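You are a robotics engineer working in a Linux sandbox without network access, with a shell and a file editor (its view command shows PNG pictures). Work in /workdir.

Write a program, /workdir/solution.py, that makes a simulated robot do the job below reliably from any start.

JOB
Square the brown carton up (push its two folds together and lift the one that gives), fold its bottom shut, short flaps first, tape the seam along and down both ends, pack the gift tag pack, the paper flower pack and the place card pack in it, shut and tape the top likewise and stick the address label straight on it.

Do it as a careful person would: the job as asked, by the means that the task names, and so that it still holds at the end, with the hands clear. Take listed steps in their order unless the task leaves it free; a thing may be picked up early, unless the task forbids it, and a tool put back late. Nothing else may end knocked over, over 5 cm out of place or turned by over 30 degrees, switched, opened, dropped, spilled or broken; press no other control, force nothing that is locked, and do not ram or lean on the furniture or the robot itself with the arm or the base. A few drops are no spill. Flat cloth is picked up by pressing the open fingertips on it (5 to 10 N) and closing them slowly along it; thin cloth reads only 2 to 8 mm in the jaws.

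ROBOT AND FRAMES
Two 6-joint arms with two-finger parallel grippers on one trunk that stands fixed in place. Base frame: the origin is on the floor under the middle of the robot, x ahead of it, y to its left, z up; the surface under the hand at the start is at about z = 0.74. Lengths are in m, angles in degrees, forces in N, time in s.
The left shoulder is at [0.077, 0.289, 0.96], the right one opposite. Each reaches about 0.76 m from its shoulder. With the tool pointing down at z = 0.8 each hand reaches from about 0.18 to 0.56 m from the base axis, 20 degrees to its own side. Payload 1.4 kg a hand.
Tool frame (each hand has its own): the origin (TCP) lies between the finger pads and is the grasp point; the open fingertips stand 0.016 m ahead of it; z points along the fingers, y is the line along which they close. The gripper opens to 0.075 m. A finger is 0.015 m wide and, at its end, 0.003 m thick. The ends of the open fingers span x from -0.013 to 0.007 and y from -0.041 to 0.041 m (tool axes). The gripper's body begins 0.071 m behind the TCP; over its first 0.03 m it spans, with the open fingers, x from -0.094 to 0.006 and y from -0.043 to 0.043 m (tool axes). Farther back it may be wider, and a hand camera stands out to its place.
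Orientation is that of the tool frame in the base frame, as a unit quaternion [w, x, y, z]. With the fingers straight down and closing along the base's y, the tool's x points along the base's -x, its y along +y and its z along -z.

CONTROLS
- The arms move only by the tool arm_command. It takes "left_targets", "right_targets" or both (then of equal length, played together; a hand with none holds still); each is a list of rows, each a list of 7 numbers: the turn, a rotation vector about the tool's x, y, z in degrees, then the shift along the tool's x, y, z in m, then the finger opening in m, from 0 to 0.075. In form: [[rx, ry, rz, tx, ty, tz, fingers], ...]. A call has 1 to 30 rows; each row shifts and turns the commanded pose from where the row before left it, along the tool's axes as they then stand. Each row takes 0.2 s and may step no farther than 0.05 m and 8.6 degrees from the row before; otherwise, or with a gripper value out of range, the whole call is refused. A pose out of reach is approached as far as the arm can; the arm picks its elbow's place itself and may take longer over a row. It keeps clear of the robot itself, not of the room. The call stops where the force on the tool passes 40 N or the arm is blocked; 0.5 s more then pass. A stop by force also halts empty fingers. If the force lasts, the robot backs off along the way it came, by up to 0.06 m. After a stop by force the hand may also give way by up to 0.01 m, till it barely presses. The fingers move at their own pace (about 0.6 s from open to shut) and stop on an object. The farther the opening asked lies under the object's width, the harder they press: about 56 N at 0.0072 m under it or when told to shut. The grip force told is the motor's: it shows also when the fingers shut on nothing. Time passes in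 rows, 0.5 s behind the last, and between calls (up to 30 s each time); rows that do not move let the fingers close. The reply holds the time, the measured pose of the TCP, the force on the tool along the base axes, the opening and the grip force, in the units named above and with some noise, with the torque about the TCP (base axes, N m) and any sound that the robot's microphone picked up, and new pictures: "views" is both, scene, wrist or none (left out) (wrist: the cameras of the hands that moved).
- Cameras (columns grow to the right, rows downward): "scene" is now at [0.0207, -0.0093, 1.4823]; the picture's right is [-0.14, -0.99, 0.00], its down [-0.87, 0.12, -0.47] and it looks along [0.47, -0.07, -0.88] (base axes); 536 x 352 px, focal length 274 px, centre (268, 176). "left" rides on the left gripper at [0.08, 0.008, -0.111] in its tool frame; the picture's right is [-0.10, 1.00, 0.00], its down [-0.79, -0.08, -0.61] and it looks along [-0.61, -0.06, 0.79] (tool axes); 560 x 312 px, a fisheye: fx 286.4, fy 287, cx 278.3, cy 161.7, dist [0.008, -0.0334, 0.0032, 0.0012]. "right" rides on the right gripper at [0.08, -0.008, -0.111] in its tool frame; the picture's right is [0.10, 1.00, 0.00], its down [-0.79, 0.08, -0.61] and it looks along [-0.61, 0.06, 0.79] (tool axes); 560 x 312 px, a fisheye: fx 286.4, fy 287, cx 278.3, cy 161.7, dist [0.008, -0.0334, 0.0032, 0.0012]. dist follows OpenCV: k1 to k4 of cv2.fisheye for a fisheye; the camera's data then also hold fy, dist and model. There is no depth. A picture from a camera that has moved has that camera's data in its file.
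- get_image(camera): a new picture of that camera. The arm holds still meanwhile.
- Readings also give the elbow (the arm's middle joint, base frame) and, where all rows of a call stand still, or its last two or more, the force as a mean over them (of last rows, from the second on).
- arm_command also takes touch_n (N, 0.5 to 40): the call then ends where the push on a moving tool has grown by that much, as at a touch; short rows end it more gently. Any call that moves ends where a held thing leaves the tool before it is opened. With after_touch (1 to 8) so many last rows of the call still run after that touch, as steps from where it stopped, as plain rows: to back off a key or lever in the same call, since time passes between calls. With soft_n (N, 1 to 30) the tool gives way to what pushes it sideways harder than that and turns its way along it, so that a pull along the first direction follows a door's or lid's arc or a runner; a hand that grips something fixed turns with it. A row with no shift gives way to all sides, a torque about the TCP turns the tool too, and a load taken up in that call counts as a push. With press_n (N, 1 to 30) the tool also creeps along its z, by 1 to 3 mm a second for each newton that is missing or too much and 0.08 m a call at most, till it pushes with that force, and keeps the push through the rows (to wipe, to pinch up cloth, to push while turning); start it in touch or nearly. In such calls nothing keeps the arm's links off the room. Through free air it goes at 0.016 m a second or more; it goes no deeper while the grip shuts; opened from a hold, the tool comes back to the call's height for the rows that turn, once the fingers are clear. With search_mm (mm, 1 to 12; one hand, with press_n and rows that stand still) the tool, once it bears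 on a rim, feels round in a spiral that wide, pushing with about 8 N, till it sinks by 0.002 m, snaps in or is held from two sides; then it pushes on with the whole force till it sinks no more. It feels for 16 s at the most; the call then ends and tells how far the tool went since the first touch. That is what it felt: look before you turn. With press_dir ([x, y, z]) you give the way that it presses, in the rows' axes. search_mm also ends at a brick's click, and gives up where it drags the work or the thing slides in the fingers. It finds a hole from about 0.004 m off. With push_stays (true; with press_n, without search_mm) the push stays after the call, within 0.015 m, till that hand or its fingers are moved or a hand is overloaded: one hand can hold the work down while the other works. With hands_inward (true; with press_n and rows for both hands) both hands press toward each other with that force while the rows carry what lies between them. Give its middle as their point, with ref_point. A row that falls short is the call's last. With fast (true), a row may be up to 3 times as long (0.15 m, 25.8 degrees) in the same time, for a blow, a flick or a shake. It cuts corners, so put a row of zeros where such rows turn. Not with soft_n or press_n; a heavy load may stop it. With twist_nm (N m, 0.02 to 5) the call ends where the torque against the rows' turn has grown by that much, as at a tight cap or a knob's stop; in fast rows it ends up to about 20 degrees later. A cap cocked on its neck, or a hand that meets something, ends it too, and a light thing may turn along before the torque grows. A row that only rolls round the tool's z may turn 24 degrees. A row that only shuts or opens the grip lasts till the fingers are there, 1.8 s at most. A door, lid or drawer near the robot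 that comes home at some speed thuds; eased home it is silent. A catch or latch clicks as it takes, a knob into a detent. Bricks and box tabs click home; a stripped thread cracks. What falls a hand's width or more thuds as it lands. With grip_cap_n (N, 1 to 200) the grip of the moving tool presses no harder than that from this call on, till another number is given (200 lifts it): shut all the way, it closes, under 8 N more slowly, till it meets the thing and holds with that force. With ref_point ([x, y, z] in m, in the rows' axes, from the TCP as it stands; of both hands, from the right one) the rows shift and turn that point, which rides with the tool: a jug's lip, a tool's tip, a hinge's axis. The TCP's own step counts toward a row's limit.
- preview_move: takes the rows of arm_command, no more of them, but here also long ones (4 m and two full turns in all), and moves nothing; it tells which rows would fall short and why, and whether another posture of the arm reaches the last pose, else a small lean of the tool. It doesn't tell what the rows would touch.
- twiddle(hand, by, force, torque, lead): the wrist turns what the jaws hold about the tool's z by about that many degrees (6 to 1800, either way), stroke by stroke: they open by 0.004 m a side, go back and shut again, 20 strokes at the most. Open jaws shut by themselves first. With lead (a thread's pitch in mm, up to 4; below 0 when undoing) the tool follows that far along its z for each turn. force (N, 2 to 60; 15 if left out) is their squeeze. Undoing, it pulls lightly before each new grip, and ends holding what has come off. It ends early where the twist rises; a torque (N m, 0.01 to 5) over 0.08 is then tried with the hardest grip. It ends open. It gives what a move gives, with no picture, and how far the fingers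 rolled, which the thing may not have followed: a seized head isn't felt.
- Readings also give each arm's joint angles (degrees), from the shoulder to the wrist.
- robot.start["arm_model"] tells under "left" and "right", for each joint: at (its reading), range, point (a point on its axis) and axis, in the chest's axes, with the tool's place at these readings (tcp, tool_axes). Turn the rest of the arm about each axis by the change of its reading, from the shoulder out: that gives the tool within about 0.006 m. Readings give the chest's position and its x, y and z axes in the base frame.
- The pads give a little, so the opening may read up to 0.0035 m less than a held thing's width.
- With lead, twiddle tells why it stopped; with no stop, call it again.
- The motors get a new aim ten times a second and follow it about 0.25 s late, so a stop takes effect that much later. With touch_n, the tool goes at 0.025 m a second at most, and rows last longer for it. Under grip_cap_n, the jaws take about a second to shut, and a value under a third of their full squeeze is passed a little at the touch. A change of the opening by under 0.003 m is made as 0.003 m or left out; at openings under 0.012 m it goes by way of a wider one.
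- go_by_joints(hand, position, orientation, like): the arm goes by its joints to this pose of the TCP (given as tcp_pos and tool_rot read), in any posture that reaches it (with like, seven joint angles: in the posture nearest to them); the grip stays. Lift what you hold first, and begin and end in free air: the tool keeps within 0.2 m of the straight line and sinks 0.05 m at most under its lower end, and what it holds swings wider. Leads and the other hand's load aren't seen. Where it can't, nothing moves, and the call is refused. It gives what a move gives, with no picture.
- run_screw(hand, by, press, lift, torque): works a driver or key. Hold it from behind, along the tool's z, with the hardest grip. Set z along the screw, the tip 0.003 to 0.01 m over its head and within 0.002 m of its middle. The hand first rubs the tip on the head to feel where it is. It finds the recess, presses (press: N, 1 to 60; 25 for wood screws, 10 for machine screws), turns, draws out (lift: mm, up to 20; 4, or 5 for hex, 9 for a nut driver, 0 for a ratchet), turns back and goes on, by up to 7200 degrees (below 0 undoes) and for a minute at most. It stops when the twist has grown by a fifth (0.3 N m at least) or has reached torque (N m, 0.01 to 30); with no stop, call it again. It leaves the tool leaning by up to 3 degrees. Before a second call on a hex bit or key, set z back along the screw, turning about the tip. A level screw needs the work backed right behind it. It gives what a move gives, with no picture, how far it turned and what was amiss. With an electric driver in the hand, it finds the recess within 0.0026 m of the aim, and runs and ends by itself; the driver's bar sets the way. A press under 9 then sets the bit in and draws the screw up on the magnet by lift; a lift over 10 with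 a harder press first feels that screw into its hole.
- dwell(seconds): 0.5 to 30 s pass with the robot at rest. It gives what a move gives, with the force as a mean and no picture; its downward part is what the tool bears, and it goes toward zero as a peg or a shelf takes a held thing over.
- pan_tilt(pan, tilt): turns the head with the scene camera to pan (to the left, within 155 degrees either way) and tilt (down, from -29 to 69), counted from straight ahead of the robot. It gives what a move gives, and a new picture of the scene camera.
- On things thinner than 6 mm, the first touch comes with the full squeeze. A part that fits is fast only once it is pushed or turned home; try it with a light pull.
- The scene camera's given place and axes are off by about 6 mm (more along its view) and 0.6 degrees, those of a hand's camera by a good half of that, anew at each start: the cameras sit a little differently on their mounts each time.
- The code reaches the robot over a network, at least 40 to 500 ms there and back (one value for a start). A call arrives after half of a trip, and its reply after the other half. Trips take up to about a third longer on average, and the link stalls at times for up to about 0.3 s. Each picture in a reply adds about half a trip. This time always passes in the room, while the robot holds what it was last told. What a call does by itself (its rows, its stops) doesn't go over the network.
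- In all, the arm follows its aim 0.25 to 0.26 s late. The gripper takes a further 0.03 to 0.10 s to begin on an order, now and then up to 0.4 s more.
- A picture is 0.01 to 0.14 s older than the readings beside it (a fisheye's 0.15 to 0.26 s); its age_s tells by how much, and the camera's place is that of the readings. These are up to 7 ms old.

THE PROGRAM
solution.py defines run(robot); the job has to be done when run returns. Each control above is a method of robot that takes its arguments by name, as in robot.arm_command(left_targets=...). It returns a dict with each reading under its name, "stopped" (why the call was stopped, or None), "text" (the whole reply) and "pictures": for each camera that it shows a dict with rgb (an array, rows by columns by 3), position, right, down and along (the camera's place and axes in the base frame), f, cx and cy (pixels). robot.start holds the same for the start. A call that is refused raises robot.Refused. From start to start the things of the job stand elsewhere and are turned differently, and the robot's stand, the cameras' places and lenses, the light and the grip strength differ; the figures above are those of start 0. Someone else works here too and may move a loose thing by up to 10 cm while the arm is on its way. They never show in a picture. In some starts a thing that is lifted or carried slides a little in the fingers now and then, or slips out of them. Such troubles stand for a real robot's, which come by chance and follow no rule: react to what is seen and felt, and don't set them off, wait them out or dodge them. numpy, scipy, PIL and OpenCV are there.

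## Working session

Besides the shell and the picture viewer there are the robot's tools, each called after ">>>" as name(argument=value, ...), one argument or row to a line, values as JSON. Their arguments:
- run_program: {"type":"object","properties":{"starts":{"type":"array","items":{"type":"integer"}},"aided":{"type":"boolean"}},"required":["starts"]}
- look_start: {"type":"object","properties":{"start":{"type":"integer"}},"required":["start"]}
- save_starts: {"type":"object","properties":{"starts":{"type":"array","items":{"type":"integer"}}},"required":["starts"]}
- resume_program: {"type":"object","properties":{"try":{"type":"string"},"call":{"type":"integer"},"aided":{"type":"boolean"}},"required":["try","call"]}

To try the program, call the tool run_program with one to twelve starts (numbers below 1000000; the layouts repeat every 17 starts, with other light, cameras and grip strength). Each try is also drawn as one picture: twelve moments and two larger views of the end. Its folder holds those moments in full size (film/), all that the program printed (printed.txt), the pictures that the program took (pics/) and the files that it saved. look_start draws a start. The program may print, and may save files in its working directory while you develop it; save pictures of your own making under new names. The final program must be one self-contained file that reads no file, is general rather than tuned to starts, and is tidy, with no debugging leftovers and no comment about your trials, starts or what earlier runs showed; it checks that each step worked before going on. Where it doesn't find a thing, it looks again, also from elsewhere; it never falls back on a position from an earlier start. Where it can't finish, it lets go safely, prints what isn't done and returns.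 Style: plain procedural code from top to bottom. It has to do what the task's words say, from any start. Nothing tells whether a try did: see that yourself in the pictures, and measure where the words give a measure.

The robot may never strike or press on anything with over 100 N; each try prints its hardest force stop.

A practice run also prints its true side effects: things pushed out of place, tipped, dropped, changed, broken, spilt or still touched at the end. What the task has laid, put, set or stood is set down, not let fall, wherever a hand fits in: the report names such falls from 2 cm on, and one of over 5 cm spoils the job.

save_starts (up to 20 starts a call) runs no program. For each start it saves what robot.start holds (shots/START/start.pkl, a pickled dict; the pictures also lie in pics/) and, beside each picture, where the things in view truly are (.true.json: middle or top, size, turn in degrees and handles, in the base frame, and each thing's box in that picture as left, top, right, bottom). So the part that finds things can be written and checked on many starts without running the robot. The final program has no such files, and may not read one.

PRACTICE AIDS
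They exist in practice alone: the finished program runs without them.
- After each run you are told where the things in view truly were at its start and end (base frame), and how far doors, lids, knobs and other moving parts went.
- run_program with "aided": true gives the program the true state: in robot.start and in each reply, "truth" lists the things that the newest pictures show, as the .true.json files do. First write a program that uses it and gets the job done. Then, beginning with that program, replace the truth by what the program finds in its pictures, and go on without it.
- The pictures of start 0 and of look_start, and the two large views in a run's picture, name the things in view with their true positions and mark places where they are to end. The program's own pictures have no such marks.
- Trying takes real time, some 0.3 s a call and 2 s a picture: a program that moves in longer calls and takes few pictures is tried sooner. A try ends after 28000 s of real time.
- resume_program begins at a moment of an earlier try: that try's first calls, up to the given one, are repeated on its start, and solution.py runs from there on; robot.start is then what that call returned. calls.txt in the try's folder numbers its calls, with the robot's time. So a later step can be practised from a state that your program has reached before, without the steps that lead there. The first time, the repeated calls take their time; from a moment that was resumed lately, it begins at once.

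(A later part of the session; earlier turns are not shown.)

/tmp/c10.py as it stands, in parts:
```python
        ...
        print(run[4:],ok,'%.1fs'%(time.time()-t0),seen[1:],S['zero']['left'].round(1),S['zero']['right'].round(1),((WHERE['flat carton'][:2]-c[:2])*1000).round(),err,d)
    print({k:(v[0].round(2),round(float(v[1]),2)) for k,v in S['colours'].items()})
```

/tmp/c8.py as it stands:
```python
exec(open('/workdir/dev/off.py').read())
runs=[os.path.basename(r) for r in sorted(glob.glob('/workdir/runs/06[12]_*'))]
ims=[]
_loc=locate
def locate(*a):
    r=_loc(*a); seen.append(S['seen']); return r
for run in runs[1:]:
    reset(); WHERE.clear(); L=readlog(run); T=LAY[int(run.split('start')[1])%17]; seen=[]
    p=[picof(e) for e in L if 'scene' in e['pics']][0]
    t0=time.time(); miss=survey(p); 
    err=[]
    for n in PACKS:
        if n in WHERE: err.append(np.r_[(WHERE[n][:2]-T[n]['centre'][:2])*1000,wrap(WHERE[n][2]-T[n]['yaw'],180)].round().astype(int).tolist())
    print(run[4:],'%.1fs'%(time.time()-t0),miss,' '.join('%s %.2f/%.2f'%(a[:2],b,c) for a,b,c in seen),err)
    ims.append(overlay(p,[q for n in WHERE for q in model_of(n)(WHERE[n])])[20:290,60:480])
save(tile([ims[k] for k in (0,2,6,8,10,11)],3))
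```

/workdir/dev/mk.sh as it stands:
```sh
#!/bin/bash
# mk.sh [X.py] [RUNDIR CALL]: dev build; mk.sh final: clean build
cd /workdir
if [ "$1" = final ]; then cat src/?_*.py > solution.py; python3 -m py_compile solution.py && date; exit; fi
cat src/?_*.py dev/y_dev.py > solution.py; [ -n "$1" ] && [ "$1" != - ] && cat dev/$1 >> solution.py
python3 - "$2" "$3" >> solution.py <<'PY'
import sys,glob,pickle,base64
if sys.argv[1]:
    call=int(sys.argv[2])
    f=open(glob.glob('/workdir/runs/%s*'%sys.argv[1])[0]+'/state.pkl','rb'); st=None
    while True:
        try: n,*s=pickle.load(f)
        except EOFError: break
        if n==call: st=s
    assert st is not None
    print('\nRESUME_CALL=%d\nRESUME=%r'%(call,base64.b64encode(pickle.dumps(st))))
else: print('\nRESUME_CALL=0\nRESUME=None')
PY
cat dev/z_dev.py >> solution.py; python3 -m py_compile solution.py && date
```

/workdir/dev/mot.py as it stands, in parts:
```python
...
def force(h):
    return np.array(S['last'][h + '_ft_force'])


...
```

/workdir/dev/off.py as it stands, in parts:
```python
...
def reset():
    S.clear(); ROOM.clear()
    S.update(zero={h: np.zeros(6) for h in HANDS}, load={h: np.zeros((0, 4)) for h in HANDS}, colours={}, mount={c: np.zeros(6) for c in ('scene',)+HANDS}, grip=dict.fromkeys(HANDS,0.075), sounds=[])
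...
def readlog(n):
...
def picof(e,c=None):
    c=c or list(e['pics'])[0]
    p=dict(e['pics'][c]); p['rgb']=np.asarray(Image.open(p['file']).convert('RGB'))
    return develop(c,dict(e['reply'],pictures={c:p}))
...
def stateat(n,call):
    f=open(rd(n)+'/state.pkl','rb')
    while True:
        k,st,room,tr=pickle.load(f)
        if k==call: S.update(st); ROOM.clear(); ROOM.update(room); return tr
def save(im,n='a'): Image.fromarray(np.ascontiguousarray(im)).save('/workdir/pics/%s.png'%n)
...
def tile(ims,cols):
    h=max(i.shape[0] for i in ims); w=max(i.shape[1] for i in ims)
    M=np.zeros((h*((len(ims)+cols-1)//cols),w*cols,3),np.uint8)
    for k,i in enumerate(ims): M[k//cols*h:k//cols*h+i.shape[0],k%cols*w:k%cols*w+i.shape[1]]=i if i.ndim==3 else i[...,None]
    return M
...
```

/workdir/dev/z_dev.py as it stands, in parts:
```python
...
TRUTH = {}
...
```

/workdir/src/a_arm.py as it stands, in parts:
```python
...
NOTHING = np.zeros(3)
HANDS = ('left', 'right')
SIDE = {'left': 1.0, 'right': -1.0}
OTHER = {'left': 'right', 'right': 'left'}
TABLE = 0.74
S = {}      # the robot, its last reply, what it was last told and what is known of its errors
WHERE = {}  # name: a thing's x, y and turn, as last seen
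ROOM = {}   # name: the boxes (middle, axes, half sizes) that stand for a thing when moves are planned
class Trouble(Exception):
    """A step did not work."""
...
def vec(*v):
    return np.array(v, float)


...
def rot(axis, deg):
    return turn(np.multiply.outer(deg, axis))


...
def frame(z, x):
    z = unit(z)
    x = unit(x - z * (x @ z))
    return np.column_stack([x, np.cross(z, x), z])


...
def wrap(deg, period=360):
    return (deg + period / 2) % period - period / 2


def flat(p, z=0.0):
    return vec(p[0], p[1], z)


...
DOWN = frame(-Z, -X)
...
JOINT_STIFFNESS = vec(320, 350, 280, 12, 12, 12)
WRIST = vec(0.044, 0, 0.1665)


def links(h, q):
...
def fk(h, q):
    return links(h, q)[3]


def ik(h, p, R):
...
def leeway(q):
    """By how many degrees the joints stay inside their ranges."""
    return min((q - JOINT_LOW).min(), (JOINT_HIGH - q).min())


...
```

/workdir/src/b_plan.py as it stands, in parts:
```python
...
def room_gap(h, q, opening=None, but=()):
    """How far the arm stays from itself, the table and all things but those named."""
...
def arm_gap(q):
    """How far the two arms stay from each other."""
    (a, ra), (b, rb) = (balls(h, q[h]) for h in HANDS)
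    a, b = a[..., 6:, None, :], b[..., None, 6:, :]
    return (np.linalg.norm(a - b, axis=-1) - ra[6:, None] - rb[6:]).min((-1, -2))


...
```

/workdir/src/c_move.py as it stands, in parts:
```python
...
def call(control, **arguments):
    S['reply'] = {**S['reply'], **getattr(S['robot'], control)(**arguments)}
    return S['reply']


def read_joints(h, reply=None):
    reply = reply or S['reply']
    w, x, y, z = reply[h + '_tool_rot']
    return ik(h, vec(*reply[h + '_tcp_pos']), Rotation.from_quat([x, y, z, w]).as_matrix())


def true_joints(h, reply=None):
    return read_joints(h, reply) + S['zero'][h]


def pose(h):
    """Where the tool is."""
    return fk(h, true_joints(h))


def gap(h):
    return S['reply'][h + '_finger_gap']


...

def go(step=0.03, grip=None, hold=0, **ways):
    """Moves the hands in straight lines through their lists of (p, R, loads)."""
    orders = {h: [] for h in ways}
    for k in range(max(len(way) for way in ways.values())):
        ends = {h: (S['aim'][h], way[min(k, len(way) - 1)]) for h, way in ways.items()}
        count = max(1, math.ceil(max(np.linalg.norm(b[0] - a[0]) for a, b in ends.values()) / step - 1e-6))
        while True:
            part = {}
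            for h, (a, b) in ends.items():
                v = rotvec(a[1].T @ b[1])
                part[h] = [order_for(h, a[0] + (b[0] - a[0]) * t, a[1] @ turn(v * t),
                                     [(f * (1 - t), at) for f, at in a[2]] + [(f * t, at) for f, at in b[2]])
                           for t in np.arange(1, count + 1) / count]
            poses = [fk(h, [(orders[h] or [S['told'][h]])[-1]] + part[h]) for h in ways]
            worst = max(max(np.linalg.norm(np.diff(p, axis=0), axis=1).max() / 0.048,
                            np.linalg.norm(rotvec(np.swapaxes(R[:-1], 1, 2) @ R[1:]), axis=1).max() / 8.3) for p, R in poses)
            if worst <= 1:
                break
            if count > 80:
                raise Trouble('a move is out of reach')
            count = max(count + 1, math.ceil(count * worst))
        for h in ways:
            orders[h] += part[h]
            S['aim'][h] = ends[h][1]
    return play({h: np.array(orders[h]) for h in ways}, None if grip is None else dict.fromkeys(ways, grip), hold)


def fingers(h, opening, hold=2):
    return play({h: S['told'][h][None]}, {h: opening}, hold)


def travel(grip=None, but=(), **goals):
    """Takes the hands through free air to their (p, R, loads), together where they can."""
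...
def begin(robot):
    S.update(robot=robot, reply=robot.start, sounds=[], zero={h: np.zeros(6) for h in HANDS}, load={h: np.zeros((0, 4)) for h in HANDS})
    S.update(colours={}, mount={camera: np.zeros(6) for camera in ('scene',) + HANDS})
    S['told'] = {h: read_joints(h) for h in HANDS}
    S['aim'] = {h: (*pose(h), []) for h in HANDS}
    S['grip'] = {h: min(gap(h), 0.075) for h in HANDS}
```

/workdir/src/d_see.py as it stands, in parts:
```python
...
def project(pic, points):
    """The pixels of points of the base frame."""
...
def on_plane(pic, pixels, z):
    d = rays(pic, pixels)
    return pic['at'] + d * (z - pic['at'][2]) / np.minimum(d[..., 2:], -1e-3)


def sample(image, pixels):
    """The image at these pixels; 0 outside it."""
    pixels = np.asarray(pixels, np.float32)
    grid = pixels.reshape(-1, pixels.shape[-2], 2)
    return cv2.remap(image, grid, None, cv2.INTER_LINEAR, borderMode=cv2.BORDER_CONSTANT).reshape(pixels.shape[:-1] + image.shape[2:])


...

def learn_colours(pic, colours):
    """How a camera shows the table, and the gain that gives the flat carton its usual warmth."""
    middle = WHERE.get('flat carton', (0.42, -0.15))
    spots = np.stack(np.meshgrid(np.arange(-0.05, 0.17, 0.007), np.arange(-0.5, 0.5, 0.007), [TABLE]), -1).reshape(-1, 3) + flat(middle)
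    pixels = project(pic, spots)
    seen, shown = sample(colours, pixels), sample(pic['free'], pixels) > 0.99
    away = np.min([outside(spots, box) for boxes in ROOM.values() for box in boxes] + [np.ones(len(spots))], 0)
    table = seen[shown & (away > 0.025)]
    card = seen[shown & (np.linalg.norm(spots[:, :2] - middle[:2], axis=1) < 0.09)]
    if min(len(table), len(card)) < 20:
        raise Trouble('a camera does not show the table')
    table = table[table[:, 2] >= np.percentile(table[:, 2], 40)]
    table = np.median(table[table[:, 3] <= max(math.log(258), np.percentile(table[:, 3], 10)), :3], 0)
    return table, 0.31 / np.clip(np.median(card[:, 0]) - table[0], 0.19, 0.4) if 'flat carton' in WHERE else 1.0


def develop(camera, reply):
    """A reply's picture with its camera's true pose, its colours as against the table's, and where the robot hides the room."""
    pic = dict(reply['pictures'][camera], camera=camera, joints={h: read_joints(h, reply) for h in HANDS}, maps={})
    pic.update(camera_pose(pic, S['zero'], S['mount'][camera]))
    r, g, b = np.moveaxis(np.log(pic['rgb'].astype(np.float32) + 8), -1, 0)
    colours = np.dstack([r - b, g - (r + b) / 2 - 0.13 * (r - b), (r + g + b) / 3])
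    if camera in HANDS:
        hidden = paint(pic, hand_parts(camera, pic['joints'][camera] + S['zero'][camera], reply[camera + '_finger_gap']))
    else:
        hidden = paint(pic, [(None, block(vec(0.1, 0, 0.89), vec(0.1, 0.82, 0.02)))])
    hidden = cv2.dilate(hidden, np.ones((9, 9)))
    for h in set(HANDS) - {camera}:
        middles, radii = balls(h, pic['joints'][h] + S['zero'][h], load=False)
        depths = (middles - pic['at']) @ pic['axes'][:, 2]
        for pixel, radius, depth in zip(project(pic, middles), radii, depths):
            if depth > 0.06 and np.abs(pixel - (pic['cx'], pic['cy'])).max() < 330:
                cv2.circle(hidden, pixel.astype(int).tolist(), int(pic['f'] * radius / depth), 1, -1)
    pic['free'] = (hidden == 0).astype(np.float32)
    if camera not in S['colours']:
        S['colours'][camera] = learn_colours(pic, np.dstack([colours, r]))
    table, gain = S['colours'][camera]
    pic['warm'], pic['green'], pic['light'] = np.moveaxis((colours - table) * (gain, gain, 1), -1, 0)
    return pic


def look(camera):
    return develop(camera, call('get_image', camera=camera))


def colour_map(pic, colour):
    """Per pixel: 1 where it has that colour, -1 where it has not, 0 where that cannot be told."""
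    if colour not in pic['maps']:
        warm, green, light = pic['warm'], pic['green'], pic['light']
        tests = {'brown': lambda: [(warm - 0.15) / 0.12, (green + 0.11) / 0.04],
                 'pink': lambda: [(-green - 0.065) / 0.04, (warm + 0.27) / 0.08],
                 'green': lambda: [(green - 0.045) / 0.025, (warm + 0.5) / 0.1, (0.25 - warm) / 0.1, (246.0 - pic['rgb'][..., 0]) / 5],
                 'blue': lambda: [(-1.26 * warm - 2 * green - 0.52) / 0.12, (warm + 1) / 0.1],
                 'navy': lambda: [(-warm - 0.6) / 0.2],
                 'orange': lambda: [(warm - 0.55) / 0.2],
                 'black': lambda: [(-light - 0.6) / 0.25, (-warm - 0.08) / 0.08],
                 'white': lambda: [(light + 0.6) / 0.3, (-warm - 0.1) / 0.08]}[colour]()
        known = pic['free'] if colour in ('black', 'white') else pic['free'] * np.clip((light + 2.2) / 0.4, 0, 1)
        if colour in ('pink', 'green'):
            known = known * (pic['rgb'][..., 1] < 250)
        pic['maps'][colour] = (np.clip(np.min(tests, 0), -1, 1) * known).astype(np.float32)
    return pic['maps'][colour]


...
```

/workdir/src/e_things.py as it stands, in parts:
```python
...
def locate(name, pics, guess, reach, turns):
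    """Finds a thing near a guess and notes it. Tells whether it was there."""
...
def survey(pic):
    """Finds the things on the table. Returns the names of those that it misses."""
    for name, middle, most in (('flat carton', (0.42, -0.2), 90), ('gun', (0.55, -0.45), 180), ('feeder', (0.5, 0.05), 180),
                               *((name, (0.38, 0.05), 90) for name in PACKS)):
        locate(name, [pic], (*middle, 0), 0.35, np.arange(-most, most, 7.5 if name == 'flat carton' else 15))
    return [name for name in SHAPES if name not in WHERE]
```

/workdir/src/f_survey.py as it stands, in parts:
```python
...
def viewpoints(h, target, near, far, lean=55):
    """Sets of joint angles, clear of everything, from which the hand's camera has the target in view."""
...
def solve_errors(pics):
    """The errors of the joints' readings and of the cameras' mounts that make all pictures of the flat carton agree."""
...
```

```bash
cd /workdir; cat > /tmp/c11.py <<'E'
exec(open('/workdir/dev/off.py').read())
ims=[]
for run,h in (('061_start13','right'),('061_start9','left'),('061_start3','left')):
    L=readlog(run); reset(); WHERE.clear()
    sc=[e for e in L if 'scene' in e['pics']]
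    survey(picof(sc[0])); out=[]
    for k,e in enumerate([e for e in L if h in e['pics']]):
        S['colours'].clear(); p=picof(e); t,g=S['colours'][h]; out.append('%.2f/%.2f/%.2f'%(t[0],t[0]+0.31/g,t[2]))
        if run=='061_start13' and k in(0,4): ims.append(p['rgb'])
    print(run,h,' '.join(out))
save(tile(ims,2))
E
python3 /tmp/c11.py
```

```text
061_start13 right 0.05/0.45/5.49 0.25/0.54/5.37 0.20/0.54/5.42 0.28/0.55/5.33 0.26/0.54/5.41 0.27/0.54/5.32 0.25/0.54/5.34 0.27/0.54/5.27 0.24/0.54/5.42 0.19/0.54/5.46 0.23/0.54/5.44 0.28/0.55/5.25 0.31/0.54/5.15
061_start9 left 0.39/0.63/5.09 0.38/0.64/4.90 0.40/0.61/4.95 0.40/0.61/4.92 0.38/0.63/5.23 0.39/0.64/5.15 0.39/0.64/5.15 0.39/0.64/5.14 0.37/0.65/5.27 0.31/0.65/5.35 0.40/0.63/5.16 0.38/0.64/5.24 0.38/0.64/5.09
061_start3 left 0.24/0.53/5.28 0.24/0.54/5.27 0.23/0.52/5.37 0.24/0.52/5.32 0.23/0.52/5.36 0.25/0.52/5.09 0.25/0.52/5.06 0.25/0.51/5.10 0.24/0.54/5.38 0.24/0.53/5.12 0.02/0.42/5.14 0.24/0.54/5.25 0.24/0.51/5.12
```

View /workdir/pics/a.png

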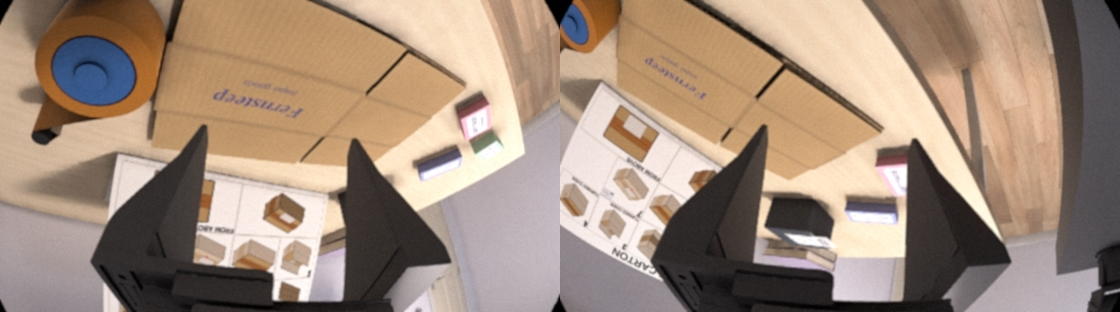

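```bash
cd /workdir; python3 - <<'E'
s=open('src/d_see.py').read()
old=s[s.index("def learn_colours"):s.index("def develop(")]
s=s.replace(old,'''def card_colour(pic, colours):
    """How a camera shows the flat carton; before that is found, how it shows the warmest part of the table's middle."""
    known = 'flat carton' in WHERE
    middle, half = (flat(WHERE['flat carton']), 0.07) if known else (vec(0.42, -0.2, 0), 0.2)
    pixels = project(pic, middle + np.stack(np.meshgrid(*[np.linspace(-half, half, 30)] * 2, [TABLE]), -1).reshape(-1, 3))
    seen = sample(colours, pixels)[sample(pic['free'], pixels) > 0.99]
    if len(seen) < 20:
        raise Trouble('a camera does not show the carton')
    return np.median(seen[seen[:, 0] >= np.percentile(seen[:, 0], 20 if known else 70)], 0)


''')
old=s[s.index("        S['colours'][camera] = learn"):s.index("    return pic\n\n\ndef look")]
s=s.replace(old,'''        S['colours'][camera] = card_colour(pic, colours)
    pic['warm'], pic['green'], pic['light'] = np.moveaxis(colours - S['colours'][camera], -1, 0)
''')
s=s.replace("its colours as against the table's","its colours as against the carton's")
old=s[s.index("        tests = {"):s.index("        if colour in ('pink', 'green')")]
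s=s.replace(old,'''        tests = {'brown': lambda: [(warm + 0.13) / 0.11, (green + 0.1) / 0.04],
                 'pink': lambda: [(-green - 0.065) / 0.04, (warm + 0.56) / 0.08],
                 'green': lambda: [(green - 0.05) / 0.025, (warm + 0.8) / 0.1, (-0.05 - warm) / 0.1, (246.0 - pic['rgb'][..., 0]) / 5],
                 'blue': lambda: [(-1.26 * warm - 2 * green - 0.86) / 0.12, (warm + 1.4) / 0.1],
                 'navy': lambda: [(-warm - 0.85) / 0.2],
                 'orange': lambda: [(warm - 0.2) / 0.2],
                 'black': lambda: [(-light - 0.2) / 0.2, (-warm - 0.36) / 0.08],
                 'white': lambda: [(light + 0.05) / 0.3, (-warm - 0.39) / 0.08]}[colour]()
        known = pic['free'] if colour in ('black', 'white') else pic['free'] * np.clip((light + 1.8) / 0.4, 0, 1)
''')
open('src/d_see.py','w').write(s)
t=open('/tmp/c10.py').read().replace("{k:(v[0].round(2),round(float(v[1]),2)) for k,v in S['colours'].items()}","{k:v.round(2) for k,v in S['colours'].items()}"); open('/tmp/c10.py','w').write(t)
t=open('/tmp/c8.py').read().replace("t0=time.time(); miss=survey(p);","t0=time.time(); survey(p); S['colours'].clear(); p=[picof(e) for e in L if 'scene' in e['pics']][0]; WHERE.clear(); seen=[]; miss=survey(p);"); open('/tmp/c8.py','w').write(t)
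E
python3 /tmp/c10.py; python3 /tmp/c8.py
```

```text
start3 True 5.0s (12, 13, 0.58) [ 0.5  0.1  0.2 -1.3 -1.5  3.8] [-0.5  0.   0.2  1.1  0.1 -1.5] [-2. -1.] [[2, 0], [5, 2], [8, 1]] [[0, 0, 0], [0, 0, 0]]
start3 True 2.9s (6, 6, 0.57) [ 0.1 -0.2 -0.1 -0.7 -1.5  3.8] [-0.1  0.2  0.2  1.   0.1 -1.5] [-1.  1.] [[3, 3], [6, 4], [9, 4]] [[2, 3, 3], [0, 3, -1]]
start3 True 2.4s (5, 5, 0.57) [ 0.2 -0.1 -0.3 -0.5 -1.4  3.7] [-0.1  0.1  0.1  1.   0.  -1.4] [-1.  1.] [[3, 3], [5, 6], [9, 4]] [[1, 3, 3], [1, 3, 0]]
{'scene': array([ 0.57, -0.04,  4.95], dtype=float32), 'left': array([ 0.54, -0.06,  4.79], dtype=float32), 'right': array([ 0.53, -0.03,  4.97], dtype=float32)}
start9 True 4.6s (12, 13, 0.92) [-0.6  0.3  0.4  1.2  0.2  6.9] [ 0.4 -0.4 -0.4 -0.4  1.2  2.6] [3. 1.] [[7, -1], [8, 4], [11, 1]] [[0, 0, 0], [0, 0, 0]]
start9 True 2.7s (6, 6, 0.68) [-0.8  0.3  0.3  1.1  0.3  7. ] [-0.1 -0.4 -0.1 -1.2  1.1  1.6] [5. 1.] [[9, -2], [9, 3], [11, 1]] [[2, 1, 1], [3, -3, -2]]
start9 True 2.4s (4, 5, 0.72) [-0.4  0.2  0.2  1.2  0.3  6.8] [ 0.1 -0.5 -0.3 -0.6  1.3  2.3] [ 4. -1.] [[7, 1], [8, 2], [12, -1]] [[0, -2, 1], [0, -2, -1]]
{'scene': array([ 0.6 , -0.03,  4.93], dtype=float32), 'left': array([ 0.65, -0.04,  4.63], dtype=float32), 'right': array([ 0.62, -0.03,  4.83], dtype=float32)}
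start13 True 4.4s (13, 13, 0.62) [-1.3  0.4  0.1  1.8 -0.3  0.1] [ 0.3 -0.1  0.  -1.4 -1.5 -2.4] [-2.  2.] [[0, 3], [3, 10], [7, 9]] [[0, 0, 0], [0, 0, 0]]
start13 True 2.6s (6, 6, 0.6) [-0.9  0.5  0.1  1.2 -0.1  0.1] [-0.2 -0.1  0.1 -1.4 -1.5 -2.2] [-2. -1.] [[1, 0], [4, 8], [7, 6]] [[-1, -4, -1], [0, -3, 0]]
start13 True 2.4s (5, 5, 0.66) [-1.   0.2  0.1  1.5 -0.1 -0.1] [ 0.1 -0.2  0.1 -1.3 -1.4 -2.3] [-2. -1.] [[1, 0], [5, 8], [7, 6]] [[-1, -3, 1], [-1, -1, 0]]
{'scene': array([ 0.53, -0.03,  5.12], dtype=float32), 'left': array([ 0.56, -0.03,  4.68], dtype=float32), 'right': array([ 0.55, -0.02,  5.05], dtype=float32)}
start13 2.0s [] fl 0.86/0.80 gu 0.69/0.71 fe 0.71/0.50 gi 0.52/0.45 pa 0.51/0.40 pl 0.34/0.40 [[-8, -5, 1], [-4, 2, 1], [-3, 3, 1]]
start3 2.1s [] fl 0.88/0.98 gu 0.62/0.59 fe 0.75/0.46 gi 0.77/0.70 pa 0.63/0.80 pl 0.57/0.50 [[9, 9, 1], [10, 12, -5], [15, 10, 5]]
start9 2.1s [] fl 0.86/0.64 gu 0.70/0.66 fe 0.76/0.57 gi 0.85/0.75 pa 0.72/1.00 pl 0.65/0.75 [[20, 8, 0], [22, 9, -2], [25, 6, 4]]
start17 2.1s [] fl 0.91/0.84 gu 0.69/0.62 fe 0.66/0.27 gi 0.83/1.00 pa 0.81/0.83 pl 0.64/0.77 [[3, 0, 1], [4, 1, -1], [7, 2, -1]]
start18 2.2s [] fl 0.90/0.87 gu 0.67/0.61 fe 0.74/0.55 gi 0.78/1.00 pa 0.62/1.00 pl 0.55/0.67 [[9, -3, 1], [10, 0, 1], [6, -3, -2]]
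start19 2.2s [] fl 0.86/0.81 gu 0.68/0.61 fe 0.64/0.32 gi 0.83/0.92 pa 0.71/1.00 pl 0.60/0.58 [[-1, -2, 1], [2, 1, -1], [3, 1, 6]]
start20 2.2s [] fl 0.88/0.86 gu 0.66/0.64 fe 0.73/0.49 gi 0.80/0.70 pa 0.69/0.90 pl 0.59/0.60 [[8, 6, 1], [9, 9, 0], [14, 6, 0]]
start21 2.2s [] fl 0.87/0.83 gu 0.64/0.64 fe 0.69/0.52 gi 0.72/0.80 pa 0.75/0.85 pl 0.56/0.50 [[9, -9, 5], [9, -10, 1], [14, -10, -1]]
start22 2.1s [] fl 0.91/0.89 gu 0.66/0.69 fe 0.70/0.52 gi 0.77/0.80 pa 0.71/0.80 pl 0.63/0.80 [[2, 10, -1], [6, 16, 2], [7, 13, -7]]
start23 2.2s [] fl 0.89/0.93 gu 0.65/0.64 fe 0.57/0.33 gi 0.80/0.91 pa 0.77/1.00 pl 0.54/0.50 [[11, -1, 0], [12, -2, -1], [17, 0, -1]]
start24 2.1s [] fl 0.91/0.76 gu 0.65/0.68 fe 0.62/0.60 gi 0.66/0.55 pa 0.41/0.50 pl 0.57/0.40 [[12, -1, -1], [17, 3, -1], [21, -1, -1]]
start25 2.2s [] fl 0.81/0.91 gu 0.69/0.66 fe 0.65/0.70 gi 0.64/0.65 pa 0.34/0.55 pl 0.59/0.62 [[0, 6, 0], [-3, 8, 2], [3, 8, 2]]
```

```bash
cd /workdir; cat > /tmp/c12.py <<'E'
exec(open('/workdir/dev/off.py').read())
for run in ('061_start3','061_start9','061_start13'):
    L=readlog(run)
    for h in HANDS:
        E=[];P=[];Dn=[]
        last=None
        for e in L:
            if h in e['pics']:
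                q=read_joints(h,e['reply']); qa=ik(h,*e['aim'][h][:2])
                if last is not None: E.append(q-qa); P.append((fk(h,q)[0]-fk(h,qa)[0])*1000); Dn.append(np.sign(qa-last))
                last=qa
        E,P,Dn=map(np.array,(E,P,Dn))
        print(run[4:],h[0],'mean',E.mean(0).round(2),'sd',E.std(0).round(2),'dir',(E*Dn).mean(0).round(2),'tcp',P.mean(0).round(1),P.std(0).round(1))
E
python3 /tmp/c12.py
```

```text
start3 l mean [ 0.03  0.03  0.07 -0.05  0.01 -0.08] sd [0.06 0.22 0.38 0.31 0.16 0.15] dir [-0.02 -0.01  0.02 -0.07 -0.09 -0.11] tcp [-0.2  0.  -0.9] [0.5 0.6 0.6]
start3 r mean [ 0.07 -0.12  0.06 -0.02 -0.05  0.09] sd [0.13 0.18 0.18 0.29 0.14 0.24] dir [ 0.08 -0.04 -0.1  -0.21 -0.08 -0.11] tcp [-0.4  0.4  0.1] [0.5 0.5 0.7]
start9 l mean [-0.04 -0.08  0.25 -0.14  0.01 -0.03] sd [0.13 0.42 0.7  0.42 0.28 0.35] dir [-0.03  0.02  0.19 -0.14 -0.22 -0.28] tcp [ 0.1  0.5 -0.4] [1.2 1.  1.3]
start9 r mean [-0.08 -0.09  0.03 -0.03  0.04 -0.09] sd [0.13 0.32 0.53 0.44 0.32 0.34] dir [-0.03 -0.06 -0.13 -0.24 -0.23 -0.08] tcp [ 0.  -0.7  0.3] [0.9 1.2 0.9]
start13 l mean [ 0.01  0.07 -0.21  0.28 -0.03  0.05] sd [0.1  0.39 0.6  0.36 0.27 0.28] dir [ 0.01 -0.09  0.03 -0.11 -0.16 -0.15] tcp [-0.4  0.1  0.2] [0.8 0.6 0.8]
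start13 r mean [ 0.04 -0.13 -0.05  0.08 -0.05  0.01] sd [0.1  0.17 0.2  0.16 0.14 0.27] dir [-0.03 -0.04 -0.01 -0.01 -0.08 -0.16] tcp [-0.2  0.4  0.7] [0.6 0.5 0.6]
```

```bash
cd /workdir; cat >> src/f_survey.py <<'E'


def varied(q, start, count):
    """Some of these postures, as unlike each other as can be, in an order that makes short ways."""
    weights, chosen, order = (1.5, 1.5, 1, 1, 1, 0.6), [q[0]], [start]
    while len(chosen) < min(count, len(q)):
        chosen.append(q[np.linalg.norm((q[:, None] - np.array(chosen)) * weights, axis=2).min(1).argmax()])
    while chosen:
        order.append(chosen.pop(int(np.argmin([np.linalg.norm(order[-1] - angles) for angles in chosen]))))
    return order[1:]


def look_from(h, q):
    travel(grip=0.075, **{h: (*fk(h, q), [])})
    fingers(h, 0.075, hold=0)
    return look(h)


def survey_all():
    """Looks the table over, from several head poses if need be."""
    WHERE.clear()
    for pan, tilt in ((-15, 60), (5, 66), (-35, 56), (-15, 48)):
        reply = call('pan_tilt', pan=pan, tilt=tilt)
        if not S['colours'].pop('scene', np.zeros(0)).size:
            locate('flat carton', [develop('scene', reply)], (0.42, -0.2, 0), 0.35, np.arange(-90, 90, 7.5))
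            S['colours'].pop('scene')
        missing = survey(develop('scene', reply))
        if not missing:
            break
    else:
        raise Trouble('not found: ' + ', '.join(missing))
    if pan != -15 or tilt != 60:
        call('pan_tilt', pan=-15, tilt=60)
    far, edge = max(0.58, WHERE['flat carton'][0] + 0.21), WHERE['feeder'][1] - 0.08
    ROOM['beyond'] = [(vec(far + 0.14, edge - 0.3, 0.835), rot(Y, 23), vec(0.09, 0.3, 0.19)),
                      (vec(WHERE['feeder'][0] + 0.35, 0.3, TABLE), np.eye(3), vec(0.2, 0.3, 0.09)),
                      (vec(0.4, min(-0.77, WHERE['gun'][1] - 0.3) - 0.1, 1), np.eye(3), vec(1, 0.1, 1))]


def get_ready():
    """Finds the things, then learns from pictures of the flat carton how far the arms and cameras are off."""
    ROOM['beyond'] = [(vec(0.45, 0, TABLE), np.eye(3), vec(0.3, 0.7, 0.08)), (vec(0.4, -0.87, 1), np.eye(3), vec(1, 0.1, 1))]
    travel(**AWAY)
    for attempt in range(3):
        survey_all()
        before, pics = WHERE['flat carton'], []
        for h in HANDS:
            views = viewpoints(h, flat(before, TABLE), 0.3, 0.42)
            pics += [look_from(h, q) for q in varied(views, true_joints(h), 6 + 2 * attempt)]
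            travel(**{h: AWAY[h]})
        pics.append(look('scene'))
        if locate('flat carton', pics[-1:], before, 0.12, (-8, 0, 8)) and np.all(np.abs(WHERE['flat carton'] - before) < (0.004, 0.004, 1.5)):
            if solve_errors(pics):
                survey(develop('scene', S['reply']))
                S['aim'] = {h: (*fk(h, S['told'][h] + S['zero'][h]), []) for h in HANDS}
                return
    raise Trouble('the pictures of the carton do not agree')
E
python3 - <<'E'
s=open('/workdir/src/c_move.py').read()
s=s.replace('''def go(step''','''def tip(p, R, force=NOTHING):
    """The goal that has the fingertips at p, pushing with that force."""
    return p - R @ TIP, R, [(force, TIP)]


def go(step''')
open('/workdir/src/c_move.py','w').write(s)
s=open('/workdir/src/a_arm.py').read()
s=s.replace("WRIST = vec(0.044, 0, 0.1665)\n","WRIST = vec(0.044, 0, 0.1665)\nTIP = vec(0, 0, 0.016)\n")
open('/workdir/src/a_arm.py','w').write(s)
E
cat > dev/l1.py <<'E'


def errs():
    out = []
    for n in PACKS:
        if n in TRUTH:
            out.append(np.r_[(WHERE[n][:2] - TRUTH[n]['centre'][:2]) * 1000, wrap(WHERE[n][2] - TRUTH[n]['yaw'], 180)].round().astype(int).tolist())
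    t = TRUTH['address label']
    out.append(np.r_[((flat(WHERE['feeder']) - rot(Z, WHERE['feeder'][2]) @ X * 0.033)[:2] - t['centre'][:2]) * 1000, wrap(WHERE['feeder'][2] - t['yaw'] - 90)].round().astype(int).tolist())
    print('errs', out)


def lab(tag):
    call('get_image', camera='scene')
    t = TRUTH['address label']
    print(tag, t['centre'], t['yaw'], t['tilt'], 'gap', gap('left'), 'tcp', pose('left')[0].round(3), S['reply']['left_ft_force'], S['sounds'], TRUTH.get('label feeder', {}).get('centre'))


def run(robot):
    begin(robot)
    get_ready()
    print(S['zero'], S['mount'], robot.n)
    errs()
    h = 'left'
    for n in list(PACKS) + ['feeder']:
        target = flat(WHERE[n], 0.77 if n != 'feeder' else 0.81)
        q = viewpoints(h, target, 0.2, 0.26, 35)
        pic = look_from(h, q[np.linalg.norm(q - true_joints(h), axis=1).argmin()])
        print(n, locate(n, [pic], WHERE[n], 0.05, (-10, 0, 10)), S['seen'])
    errs()
    W = rot(Z, WHERE['feeder'][2])
    edge = flat(WHERE['feeder'], 0.815) - W @ X * 0.083
    best = max((W @ rot(Y, 30) @ frame(X, s * Y) for s in (1, -1)), key=lambda R: leeway(ik(h, edge, R)))
    R = best
    print('leeway', leeway(ik(h, edge, R)), ik(h, edge, R).round())
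    at = edge + W @ X * 0.015
    travel(grip=0.03, left=tip(at - R[:, 2] * 0.06, R))
    look(h)
    go(left=[tip(at, R)], step=0.015)
    look(h)
    fingers(h, 0.0)
    look(h); lab('pinched')
    go(left=[tip(at - W @ X * 0.02 + Z * 0.01, R)], step=0.01)
    look(h); lab('pulled 2')
    go(left=[tip(at - W @ X * 0.05 + Z * 0.04, R)], step=0.01)
    look(h); lab('pulled 5')
    go(left=[tip(at - W @ X * 0.05 + Z * 0.10, R)], step=0.02)
    look(h); lab('up')
E
dev/mk.sh l1.py
```

```text
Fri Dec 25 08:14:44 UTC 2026
```

>>> run_program(
  starts=[34,26],
  aided=true,
)

```text
start 34: the program ran to its end; ended at 115 s after 70 calls; force stops 0; side effects: order label is still touched; picture: runs/063_start34/film.png
truly, at the start (base frame, m): brown carton middle [0.417, -0.15, 0.742], turned -90.0 degrees; gift tag pack middle [0.37, 0.026, 0.752], turned 28.0 degrees; brown carton inside top [0.377, -0.15, 0.818], turned -90.0 degrees; paper flower pack middle [0.328, 0.137, 0.757], turned -158.0 degrees; place card pack middle [0.443, 0.137, 0.755], turned -147.0 degrees; address label middle [0.544, 0.1, 0.815], turned -90.0 degrees; brown carton left bottom flap middle [0.337, -0.115, 0.748], turned to 0.0 degrees (shut 90.0, open 0.0); brown carton front bottom flap middle [0.333, -0.15, 0.742], turned to 0.0 degrees (shut 90.0, open 0.0); brown carton left wall middle [0.417, -0.115, 0.748], turned to 2.0 degrees (shut 90.0, open 0.0); brown carton back bottom flap middle [0.333, -0.3, 0.751], turned to 0.0 degrees (shut 90.0, open 0.0); brown carton back wall middle [0.417, -0.3, 0.751], turned to 178.0 degrees (shut 90.0, open 0.0); brown carton left top flap middle [0.497, -0.115, 0.748], turned to 0.0 degrees (shut 90.0, open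 0.0); brown carton front top flap middle [0.501, -0.15, 0.742], turned to 0.0 degrees (shut 90.0, open 0.0); brown carton back top flap middle [0.501, -0.3, 0.751], turned to 0.0 degrees (shut 90.0, open 0.0); label feeder middle [0.577, 0.1, 0.777], turned -90.0 degrees
truly, at the end (base frame, m): brown carton middle [0.417, -0.15, 0.742], turned -90.0 degrees; gift tag pack middle [0.37, 0.026, 0.752], turned 28.0 degrees; brown carton inside top [0.377, -0.15, 0.818], turned -90.0 degrees; paper flower pack middle [0.328, 0.137, 0.757], turned -158.0 degrees; place card pack middle [0.443, 0.137, 0.755], turned -147.0 degrees; address label middle [0.484, 0.101, 0.893], turned -91.0 degrees; label feeder middle [0.577, 0.1, 0.777], turned -90.0 degrees; brown carton left wall middle [0.417, -0.115, 0.748], turned to 2.0 degrees (shut 90.0, open 0.0); brown carton left top flap middle [0.497, -0.115, 0.748], turned to 0.0 degrees (shut 90.0, open 0.0); brown carton left bottom flap middle [0.337, -0.115, 0.748], turned to 0.0 degrees (shut 90.0, open 0.0); brown carton front top flap middle [0.501, -0.15, 0.742], turned to 0.0 degrees (shut 90.0, open 0.0); brown carton front bottom flap middle [0.333, -0.15, 0.742], turned to 0.0 degrees (shut 90.0, open 0.0); brown carton back bottom flap middle [0.333, -0.3, 0.751], turned to 0.0 degrees (shut 90.0, open 0.0); blue tape gun middle [0.457, -0.515, 0.769], turned 0.0 degrees; brown carton back wall middle [0.417, -0.3, 0.751], turned to 178.0 degrees (shut 90.0, open 0.0); brown carton back top flap middle [0.501, -0.3, 0.751], turned to 0.0 degrees (shut 90.0, open 0.0)
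truly, parts that move: brown carton left bottom flap turns from 90 (shut) to 0 (open) degrees: 0 at the start, 0 to 0 on the way, 0 at the end; brown carton front bottom flap turns from 90 (shut) to 0 (open) degrees: 0 at the start, 0 to 0 on the way, 0 at the end; brown carton left wall turns from 90 (shut) to 0 (open) degrees: 2 at the start, 2 to 2 on the way, 2 at the end; brown carton back bottom flap turns from 90 (shut) to 0 (open) degrees: 0 at the start, 0 to 0 on the way, 0 at the end; brown carton back wall turns from 90 (shut) to 0 (open) degrees: 178 at the start, 178 to 178 on the way, 178 at the end; brown carton left top flap turns from 90 (shut) to 0 (open) degrees: 0 at the start, 0 to 0 on the way, 0 at the end; brown carton front top flap turns from 90 (shut) to 0 (open) degrees: 0 at the start, 0 to 0 on the way, 0 at the end; brown carton back top flap turns from 90 (shut) to 0 (open) degrees: 0 at the start, 0 to 0 on the way, 0 at the end
{'left': array([ 0.1346,  0.4716,  0.3723,  2.3522, -0.8316, -0.7418]), 'right': array([-0.2695, -0.0724,  0.3467,  3.6092, -0.5183,  1.1596])} {'left': array([-0.1925, -0.1858, -0.0265, -1.7028,  2.2218,  1.5956]), 'right': array([-0.1333, -0.0457, -0.0062, -0.3051,  1.5172, -0.2771]), 'scene': array([-0.6237,  0.4323,  0.0106,  0.8334,  1.3189, -0.7546])} 42
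errs [[-6, 2, 1], [-2, 0, 5], [0, 2, -2], [-11, 1, -14]]
gift tag pack True ('gift tag pack', 0.81, np.float64(0.47))
paper flower pack True ('paper flower pack', 0.81, np.float64(0.5))
place card pack True ('place card pack', 0.73, np.float64(0.64))
feeder True ('feeder', 0.7, np.float64(0.47))
errs [[-15, 3, 1], [-16, 0, -2], [-14, -2, 1], [-16, 0, -1]]
leeway 45.60883562836064 [ 42.  39. 126. -38. 125. -67.]
pinched [0.546, 0.1, 0.823] -90.0 0 gap 0.0002 tcp [0.482 0.1   0.828] [-1.3, 0.5, 4.0] [] [0.577, 0.1, 0.777]
pulled 2 [0.525, 0.102, 0.825] -90.0 5 gap 0.0002 tcp [0.46  0.1   0.834] [2.5, -0.9, -2.0] [] [0.577, 0.1, 0.777]
pulled 5 [0.49, 0.101, 0.839] -91.0 29 gap 0.0002 tcp [0.43  0.1   0.862] [2.3, -1.9, -3.4] [] [0.577, 0.1, 0.777]
up [0.484, 0.101, 0.893] -91.0 39 gap 0.0002 tcp [0.429 0.1   0.921] [0.8, 0.0, -1.5] [] [0.577, 0.1, 0.777]

start 26: the program ran to its end; ended at 93 s after 69 calls; force stops 0; side effects: order label is still touched; picture: runs/063_start26/film.png
truly, at the start (base frame, m): brown carton middle [0.499, -0.193, 0.742], turned -118.0 degrees; gift tag pack middle [0.366, -0.004, 0.752], turned -171.0 degrees; brown carton inside top [0.464, -0.175, 0.818], turned -118.0 degrees; paper flower pack middle [0.404, 0.136, 0.757], turned -117.0 degrees; place card pack middle [0.512, 0.03, 0.755], turned -94.0 degrees; address label middle [0.621, 0.046, 0.815], turned -59.0 degrees; brown carton back bottom flap middle [0.355, -0.287, 0.751], turned to 0.0 degrees (shut 90.0, open 0.0); brown carton front bottom flap middle [0.425, -0.154, 0.742], turned to 0.0 degrees (shut 90.0, open 0.0); brown carton left bottom flap middle [0.445, -0.125, 0.748], turned to 0.0 degrees (shut 90.0, open 0.0); brown carton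 right bottom flap middle [0.342, -0.32, 0.744], turned to -0.0 degrees (shut 90.0, open 0.0); brown carton back wall middle [0.429, -0.326, 0.751], turned to 178.0 degrees (shut 90.0, open 0.0); brown carton left wall middle [0.515, -0.162, 0.748], turned to 2.0 degrees (shut 90.0, open 0.0); brown carton back top flap middle [0.503, -0.365, 0.751], turned to 0.0 degrees (shut 90.0, open 0.0); brown carton front top flap middle [0.573, -0.232, 0.742], turned to 0.0 degrees (shut 90.0, open 0.0); brown carton left top flap middle [0.586, -0.199, 0.748], turned to 0.0 degrees (shut 90.0, open 0.0); label feeder middle [0.649, 0.063, 0.777], turned -59.0 degrees
truly, at the end (base frame, m): brown carton middle [0.499, -0.193, 0.742], turned -118.0 degrees; gift tag pack middle [0.366, -0.004, 0.752], turned -171.0 degrees; brown carton inside top [0.464, -0.175, 0.818], turned -118.0 degrees; paper flower pack middle [0.404, 0.136, 0.757], turned -117.0 degrees; place card pack middle [0.512, 0.03, 0.755], turned -94.0 degrees; address label middle [0.57, 0.019, 0.889], turned -59.0 degrees; label feeder middle [0.649, 0.063, 0.777], turned -59.0 degrees; brown carton left bottom flap middle [0.445, -0.125, 0.748], turned to 0.0 degrees (shut 90.0, open 0.0); brown carton left wall middle [0.515, -0.162, 0.748], turned to 2.0 degrees (shut 90.0, open 0.0); brown carton front bottom flap middle [0.425, -0.154, 0.742], turned to 0.0 degrees (shut 90.0, open 0.0); brown carton left top flap middle [0.586, -0.199, 0.748], turned to 0.0 degrees (shut 90.0, open 0.0); brown carton front top flap middle [0.573, -0.232, 0.742], turned to 0.0 degrees (shut 90.0, open 0.0); brown carton back bottom flap middle [0.355, -0.287, 0.751], turned to 0.0 degrees (shut 90.0, open 0.0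); brown carton back wall middle [0.429, -0.326, 0.751], turned to 178.0 degrees (shut 90.0, open 0.0); brown carton right bottom flap middle [0.342, -0.32, 0.744], turned to -0.0 degrees (shut 90.0, open 0.0); carton leaflet middle [0.827, -0.25, 0.873], turned -90.0 degrees
truly, parts that move: brown carton back bottom flap turns from 90 (shut) to 0 (open) degrees: 0 at the start, 0 to 0 on the way, 0 at the end; brown carton front bottom flap turns from 90 (shut) to 0 (open) degrees: 0 at the start, 0 to 0 on the way, 0 at the end; brown carton left bottom flap turns from 90 (shut) to 0 (open) degrees: 0 at the start, 0 to 0 on the way, 0 at the end; brown carton right bottom flap turns from 90 (shut) to 0 (open) degrees: -0 at the start, -0 to -0 on the way, -0 at the end; brown carton back wall turns from 90 (shut) to 0 (open) degrees: 178 at the start, 178 to 178 on the way, 178 at the end; brown carton left wall turns from 90 (shut) to 0 (open) degrees: 2 at the start, 2 to 2 on the way, 2 at the end; brown carton back top flap turns from 90 (shut) to 0 (open) degrees: 0 at the start, 0 to 0 on the way, 0 at the end; brown carton front top flap turns from 90 (shut) to 0 (open) degrees: 0 at the start, 0 to 0 on the way, 0 at the end
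{'left': array([-0.7109,  0.7287,  0.0353,  1.0837, -0.0985,  4.7629]), 'right': array([ 0.1826, -0.6956,  0.0049, -0.6706,  1.0218,  4.0187])} {'left': array([ 0.0523,  0.1439,  0.0063,  1.5943, -1.1254,  1.4782]), 'right': array([-0.0251, -0.1555, -0.0162, -1.2395,  0.693 , -1.489 ]), 'scene': array([-0.1306,  0.1763,  0.0083,  0.334 ,  0.2516, -0.0635])} 41
errs [[7, -1, -1], [10, 0, -2], [13, -3, -2], [3, -2, 4]]
gift tag pack True ('gift tag pack', 0.83, np.float64(0.67))
paper flower pack True ('paper flower pack', 0.79, np.float64(0.7))
place card pack True ('place card pack', 0.68, np.float64(0.53))
feeder True ('feeder', 0.71, np.float64(0.44))
errs [[-2, 1, -1], [-6, 2, -1], [0, 2, -1], [-5, 5, -2]]
leeway 15.707949699553055 [ 43.  78.  38.  37. 146. -32.]
pinched [0.623, 0.047, 0.823] -59.0 1 gap 0.0003 tcp [0.575 0.029 0.83 ] [0.4, -1.1, 2.5] [] [0.649, 0.063, 0.777]
pulled 2 [0.606, 0.041, 0.823] -59.0 1 gap 0.0003 tcp [0.557 0.019 0.834] [5.0, -7.2, -2.0] [] [0.649, 0.063, 0.777]
pulled 5 [0.576, 0.022, 0.838] -59.0 27 gap 0.0003 tcp [0.53  0.003 0.861] [-2.9, 4.1, -0.4] [] [0.649, 0.063, 0.777]
up [0.57, 0.019, 0.889] -59.0 40 gap 0.0003 tcp [0.529 0.003 0.92 ] [-2.5, 4.4, -0.9] [] [0.649, 0.063, 0.777]
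```

```bash
cd /workdir; cat > dev/c3.py <<'E'


def run(robot):
    begin(robot)
    S['zero'] = {'left': vec(0.13, 0.47, 0.37, 2.35, -0.83, -0.74), 'right': vec(-0.27, -0.07, 0.35, 3.6, -0.5, 1.16)}
    S['aim'] = {h: (*pose(h), []) for h in HANDS}
    ROOM['beyond'] = [(vec(0.45, 0, TABLE), np.eye(3), vec(0.3, 0.7, 0.08)), (vec(0.4, -0.87, 1), np.eye(3), vec(1, 0.1, 1)), (vec(0.82, -0.2, 0.835), rot(Y, 23), vec(0.09, 0.3, 0.19))]
    rng = np.random.default_rng(1)
    for h, n in (('right', 'gift tag pack'), ('left', 'paper flower pack')):
        travel(**{OTHER[h]: AWAY[OTHER[h]]})
        t = TRUTH[n]
        p = vec(*t['centre']) + Z * 0.006
        R = max((rot(Z, t['yaw'] + k) @ DOWN for k in (0, 180)), key=lambda R: leeway(ik(h, p, R)))
        travel(grip=0.075, **{h: (p + Z * 0.13, R, [])})
        go(**{h: [(p, R, [])]})
        fingers(h, 0.0)
        go(**{h: [(p + Z * 0.14, R, [])]})
        S['load'][h] = np.array([(0.02, 0, 0.006, 0.035), (-0.02, 0, 0.006, 0.035)])
        Q = rng.uniform((-30, -25, 30, -80, 15, -110), (85, 80, 160, 80, 165, 110), (20000, 6))
        P, _ = fk(h, Q)
        Q = Q[(P[:, 2] < 1.0) & (P[:, 0] > 0.25) & (np.abs(P[:, 1] + 0.1 - SIDE[h] * 0.15) < 0.3)]
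        Q = Q[(room_gap(h, Q) > 0.03) & (arm_gap({h: Q, OTHER[h]: true_joints(OTHER[h])}) > 0.08)]
        for q in varied(Q, true_joints(h), 36):
            try:
                travel(**{h: (*fk(h, q), [])})
            except Trouble as e:
                print(e)
                continue
            call('get_image', camera=h)
        travel(**{h: (p + Z * 0.14, R, [])})
        go(**{h: [(p, R, [])]})
        fingers(h, 0.075)
        go(**{h: [(p + Z * 0.14, R, [])]})
        S['load'][h] = np.zeros((0, 4))
E
dev/mk.sh c3.py
```

```text
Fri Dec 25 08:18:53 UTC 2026
```

>>> run_program(
  starts=[34],
  aided=true,
)

```text
start 34: the program ran to its end; ended at 309 s after 162 calls; force stops 1, the hardest at 48 N; side effects: none; picture: runs/064_start34/film.png
truly, at the start (base frame, m): brown carton middle [0.417, -0.15, 0.742], turned -90.0 degrees; gift tag pack middle [0.37, 0.026, 0.752], turned 28.0 degrees; brown carton inside top [0.377, -0.15, 0.818], turned -90.0 degrees; paper flower pack middle [0.328, 0.137, 0.757], turned -158.0 degrees; place card pack middle [0.443, 0.137, 0.755], turned -147.0 degrees; address label middle [0.544, 0.1, 0.815], turned -90.0 degrees; brown carton left bottom flap middle [0.337, -0.115, 0.748], turned to 0.0 degrees (shut 90.0, open 0.0); brown carton front bottom flap middle [0.333, -0.15, 0.742], turned to 0.0 degrees (shut 90.0, open 0.0); brown carton left wall middle [0.417, -0.115, 0.748], turned to 2.0 degrees (shut 90.0, open 0.0); brown carton back bottom flap middle [0.333, -0.3, 0.751], turned to 0.0 degrees (shut 90.0, open 0.0); brown carton back wall middle [0.417, -0.3, 0.751], turned to 178.0 degrees (shut 90.0, open 0.0); brown carton left top flap middle [0.497, -0.115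, 0.748], turned to 0.0 degrees (shut 90.0, open 0.0); brown carton front top flap middle [0.501, -0.15, 0.742], turned to 0.0 degrees (shut 90.0, open 0.0); brown carton back top flap middle [0.501, -0.3, 0.751], turned to 0.0 degrees (shut 90.0, open 0.0); label feeder middle [0.577, 0.1, 0.777], turned -90.0 degrees
truly, at the end (base frame, m): brown carton middle [0.417, -0.15, 0.742], turned -90.0 degrees; gift tag pack middle [0.379, 0.021, 0.752], turned 28.0 degrees; brown carton inside top [0.377, -0.15, 0.818], turned -90.0 degrees; paper flower pack middle [0.304, 0.199, 0.757], turned -158.0 degrees; place card pack middle [0.443, 0.137, 0.755], turned -147.0 degrees; address label middle [0.544, 0.1, 0.815], turned -90.0 degrees; label feeder middle [0.577, 0.1, 0.777], turned -90.0 degrees; brown carton left bottom flap middle [0.337, -0.115, 0.748], turned to 0.0 degrees (shut 90.0, open 0.0); brown carton left wall middle [0.417, -0.115, 0.748], turned to 2.0 degrees (shut 90.0, open 0.0); brown carton front bottom flap middle [0.333, -0.15, 0.742], turned to 0.0 degrees (shut 90.0, open 0.0); brown carton left top flap middle [0.497, -0.115, 0.748], turned to 0.0 degrees (shut 90.0, open 0.0); brown carton front top flap middle [0.501, -0.15, 0.742], turned to 0.0 degrees (shut 90.0, open 0.0); brown carton right bottom flap middle [0.337, -0.335, 0.744], turned to -0.0 degrees (shut 90.0, open 0.0); brown carton back bottom flap middle [0.333, -0.3, 0.751], turned to 0.0 degrees (shut 90.0, open 0.0); blue tape gun middle [0.457, -0.515, 0.769], turned 0.0 degrees; brown carton back wall middle [0.417, -0.3, 0.751], turned to 178.0 degrees (shut 90.0, open 0.0)
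truly, parts that move: brown carton left bottom flap turns from 90 (shut) to 0 (open) degrees: 0 at the start, 0 to 0 on the way, 0 at the end; brown carton front bottom flap turns from 90 (shut) to 0 (open) degrees: 0 at the start, 0 to 0 on the way, 0 at the end; brown carton left wall turns from 90 (shut) to 0 (open) degrees: 2 at the start, 2 to 2 on the way, 2 at the end; brown carton back bottom flap turns from 90 (shut) to 0 (open) degrees: 0 at the start, 0 to 0 on the way, 0 at the end; brown carton back wall turns from 90 (shut) to 0 (open) degrees: 178 at the start, 178 to 178 on the way, 178 at the end; brown carton left top flap turns from 90 (shut) to 0 (open) degrees: 0 at the start, 0 to 0 on the way, 0 at the end; brown carton front top flap turns from 90 (shut) to 0 (open) degrees: 0 at the start, 0 to 0 on the way, 0 at the end; brown carton back top flap turns from 90 (shut) to 0 (open) degrees: 0 at the start, 0 to 0 on the way, 0 at the end
  #84 ['run:777', 'run:858'] stopped in row 5 (left hand): the force on the tool passed its limit at 48 N (the readings are from after the stop); the commanded pose is now the mea
```

```bash
cd /workdir; python3 - <<'E'
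exec(open('/workdir/dev/off.py').read())
L=readlog('063_start34'); stateat('063_start34',60)
P=[picof(e) for e in L if 'left' in e['pics']]
ims=[p['rgb'] for p in P[-7:]]
save(tile([ims[k] for k in (0,1,2,3,4,6)],2))
E
```

```text
(no output)
```

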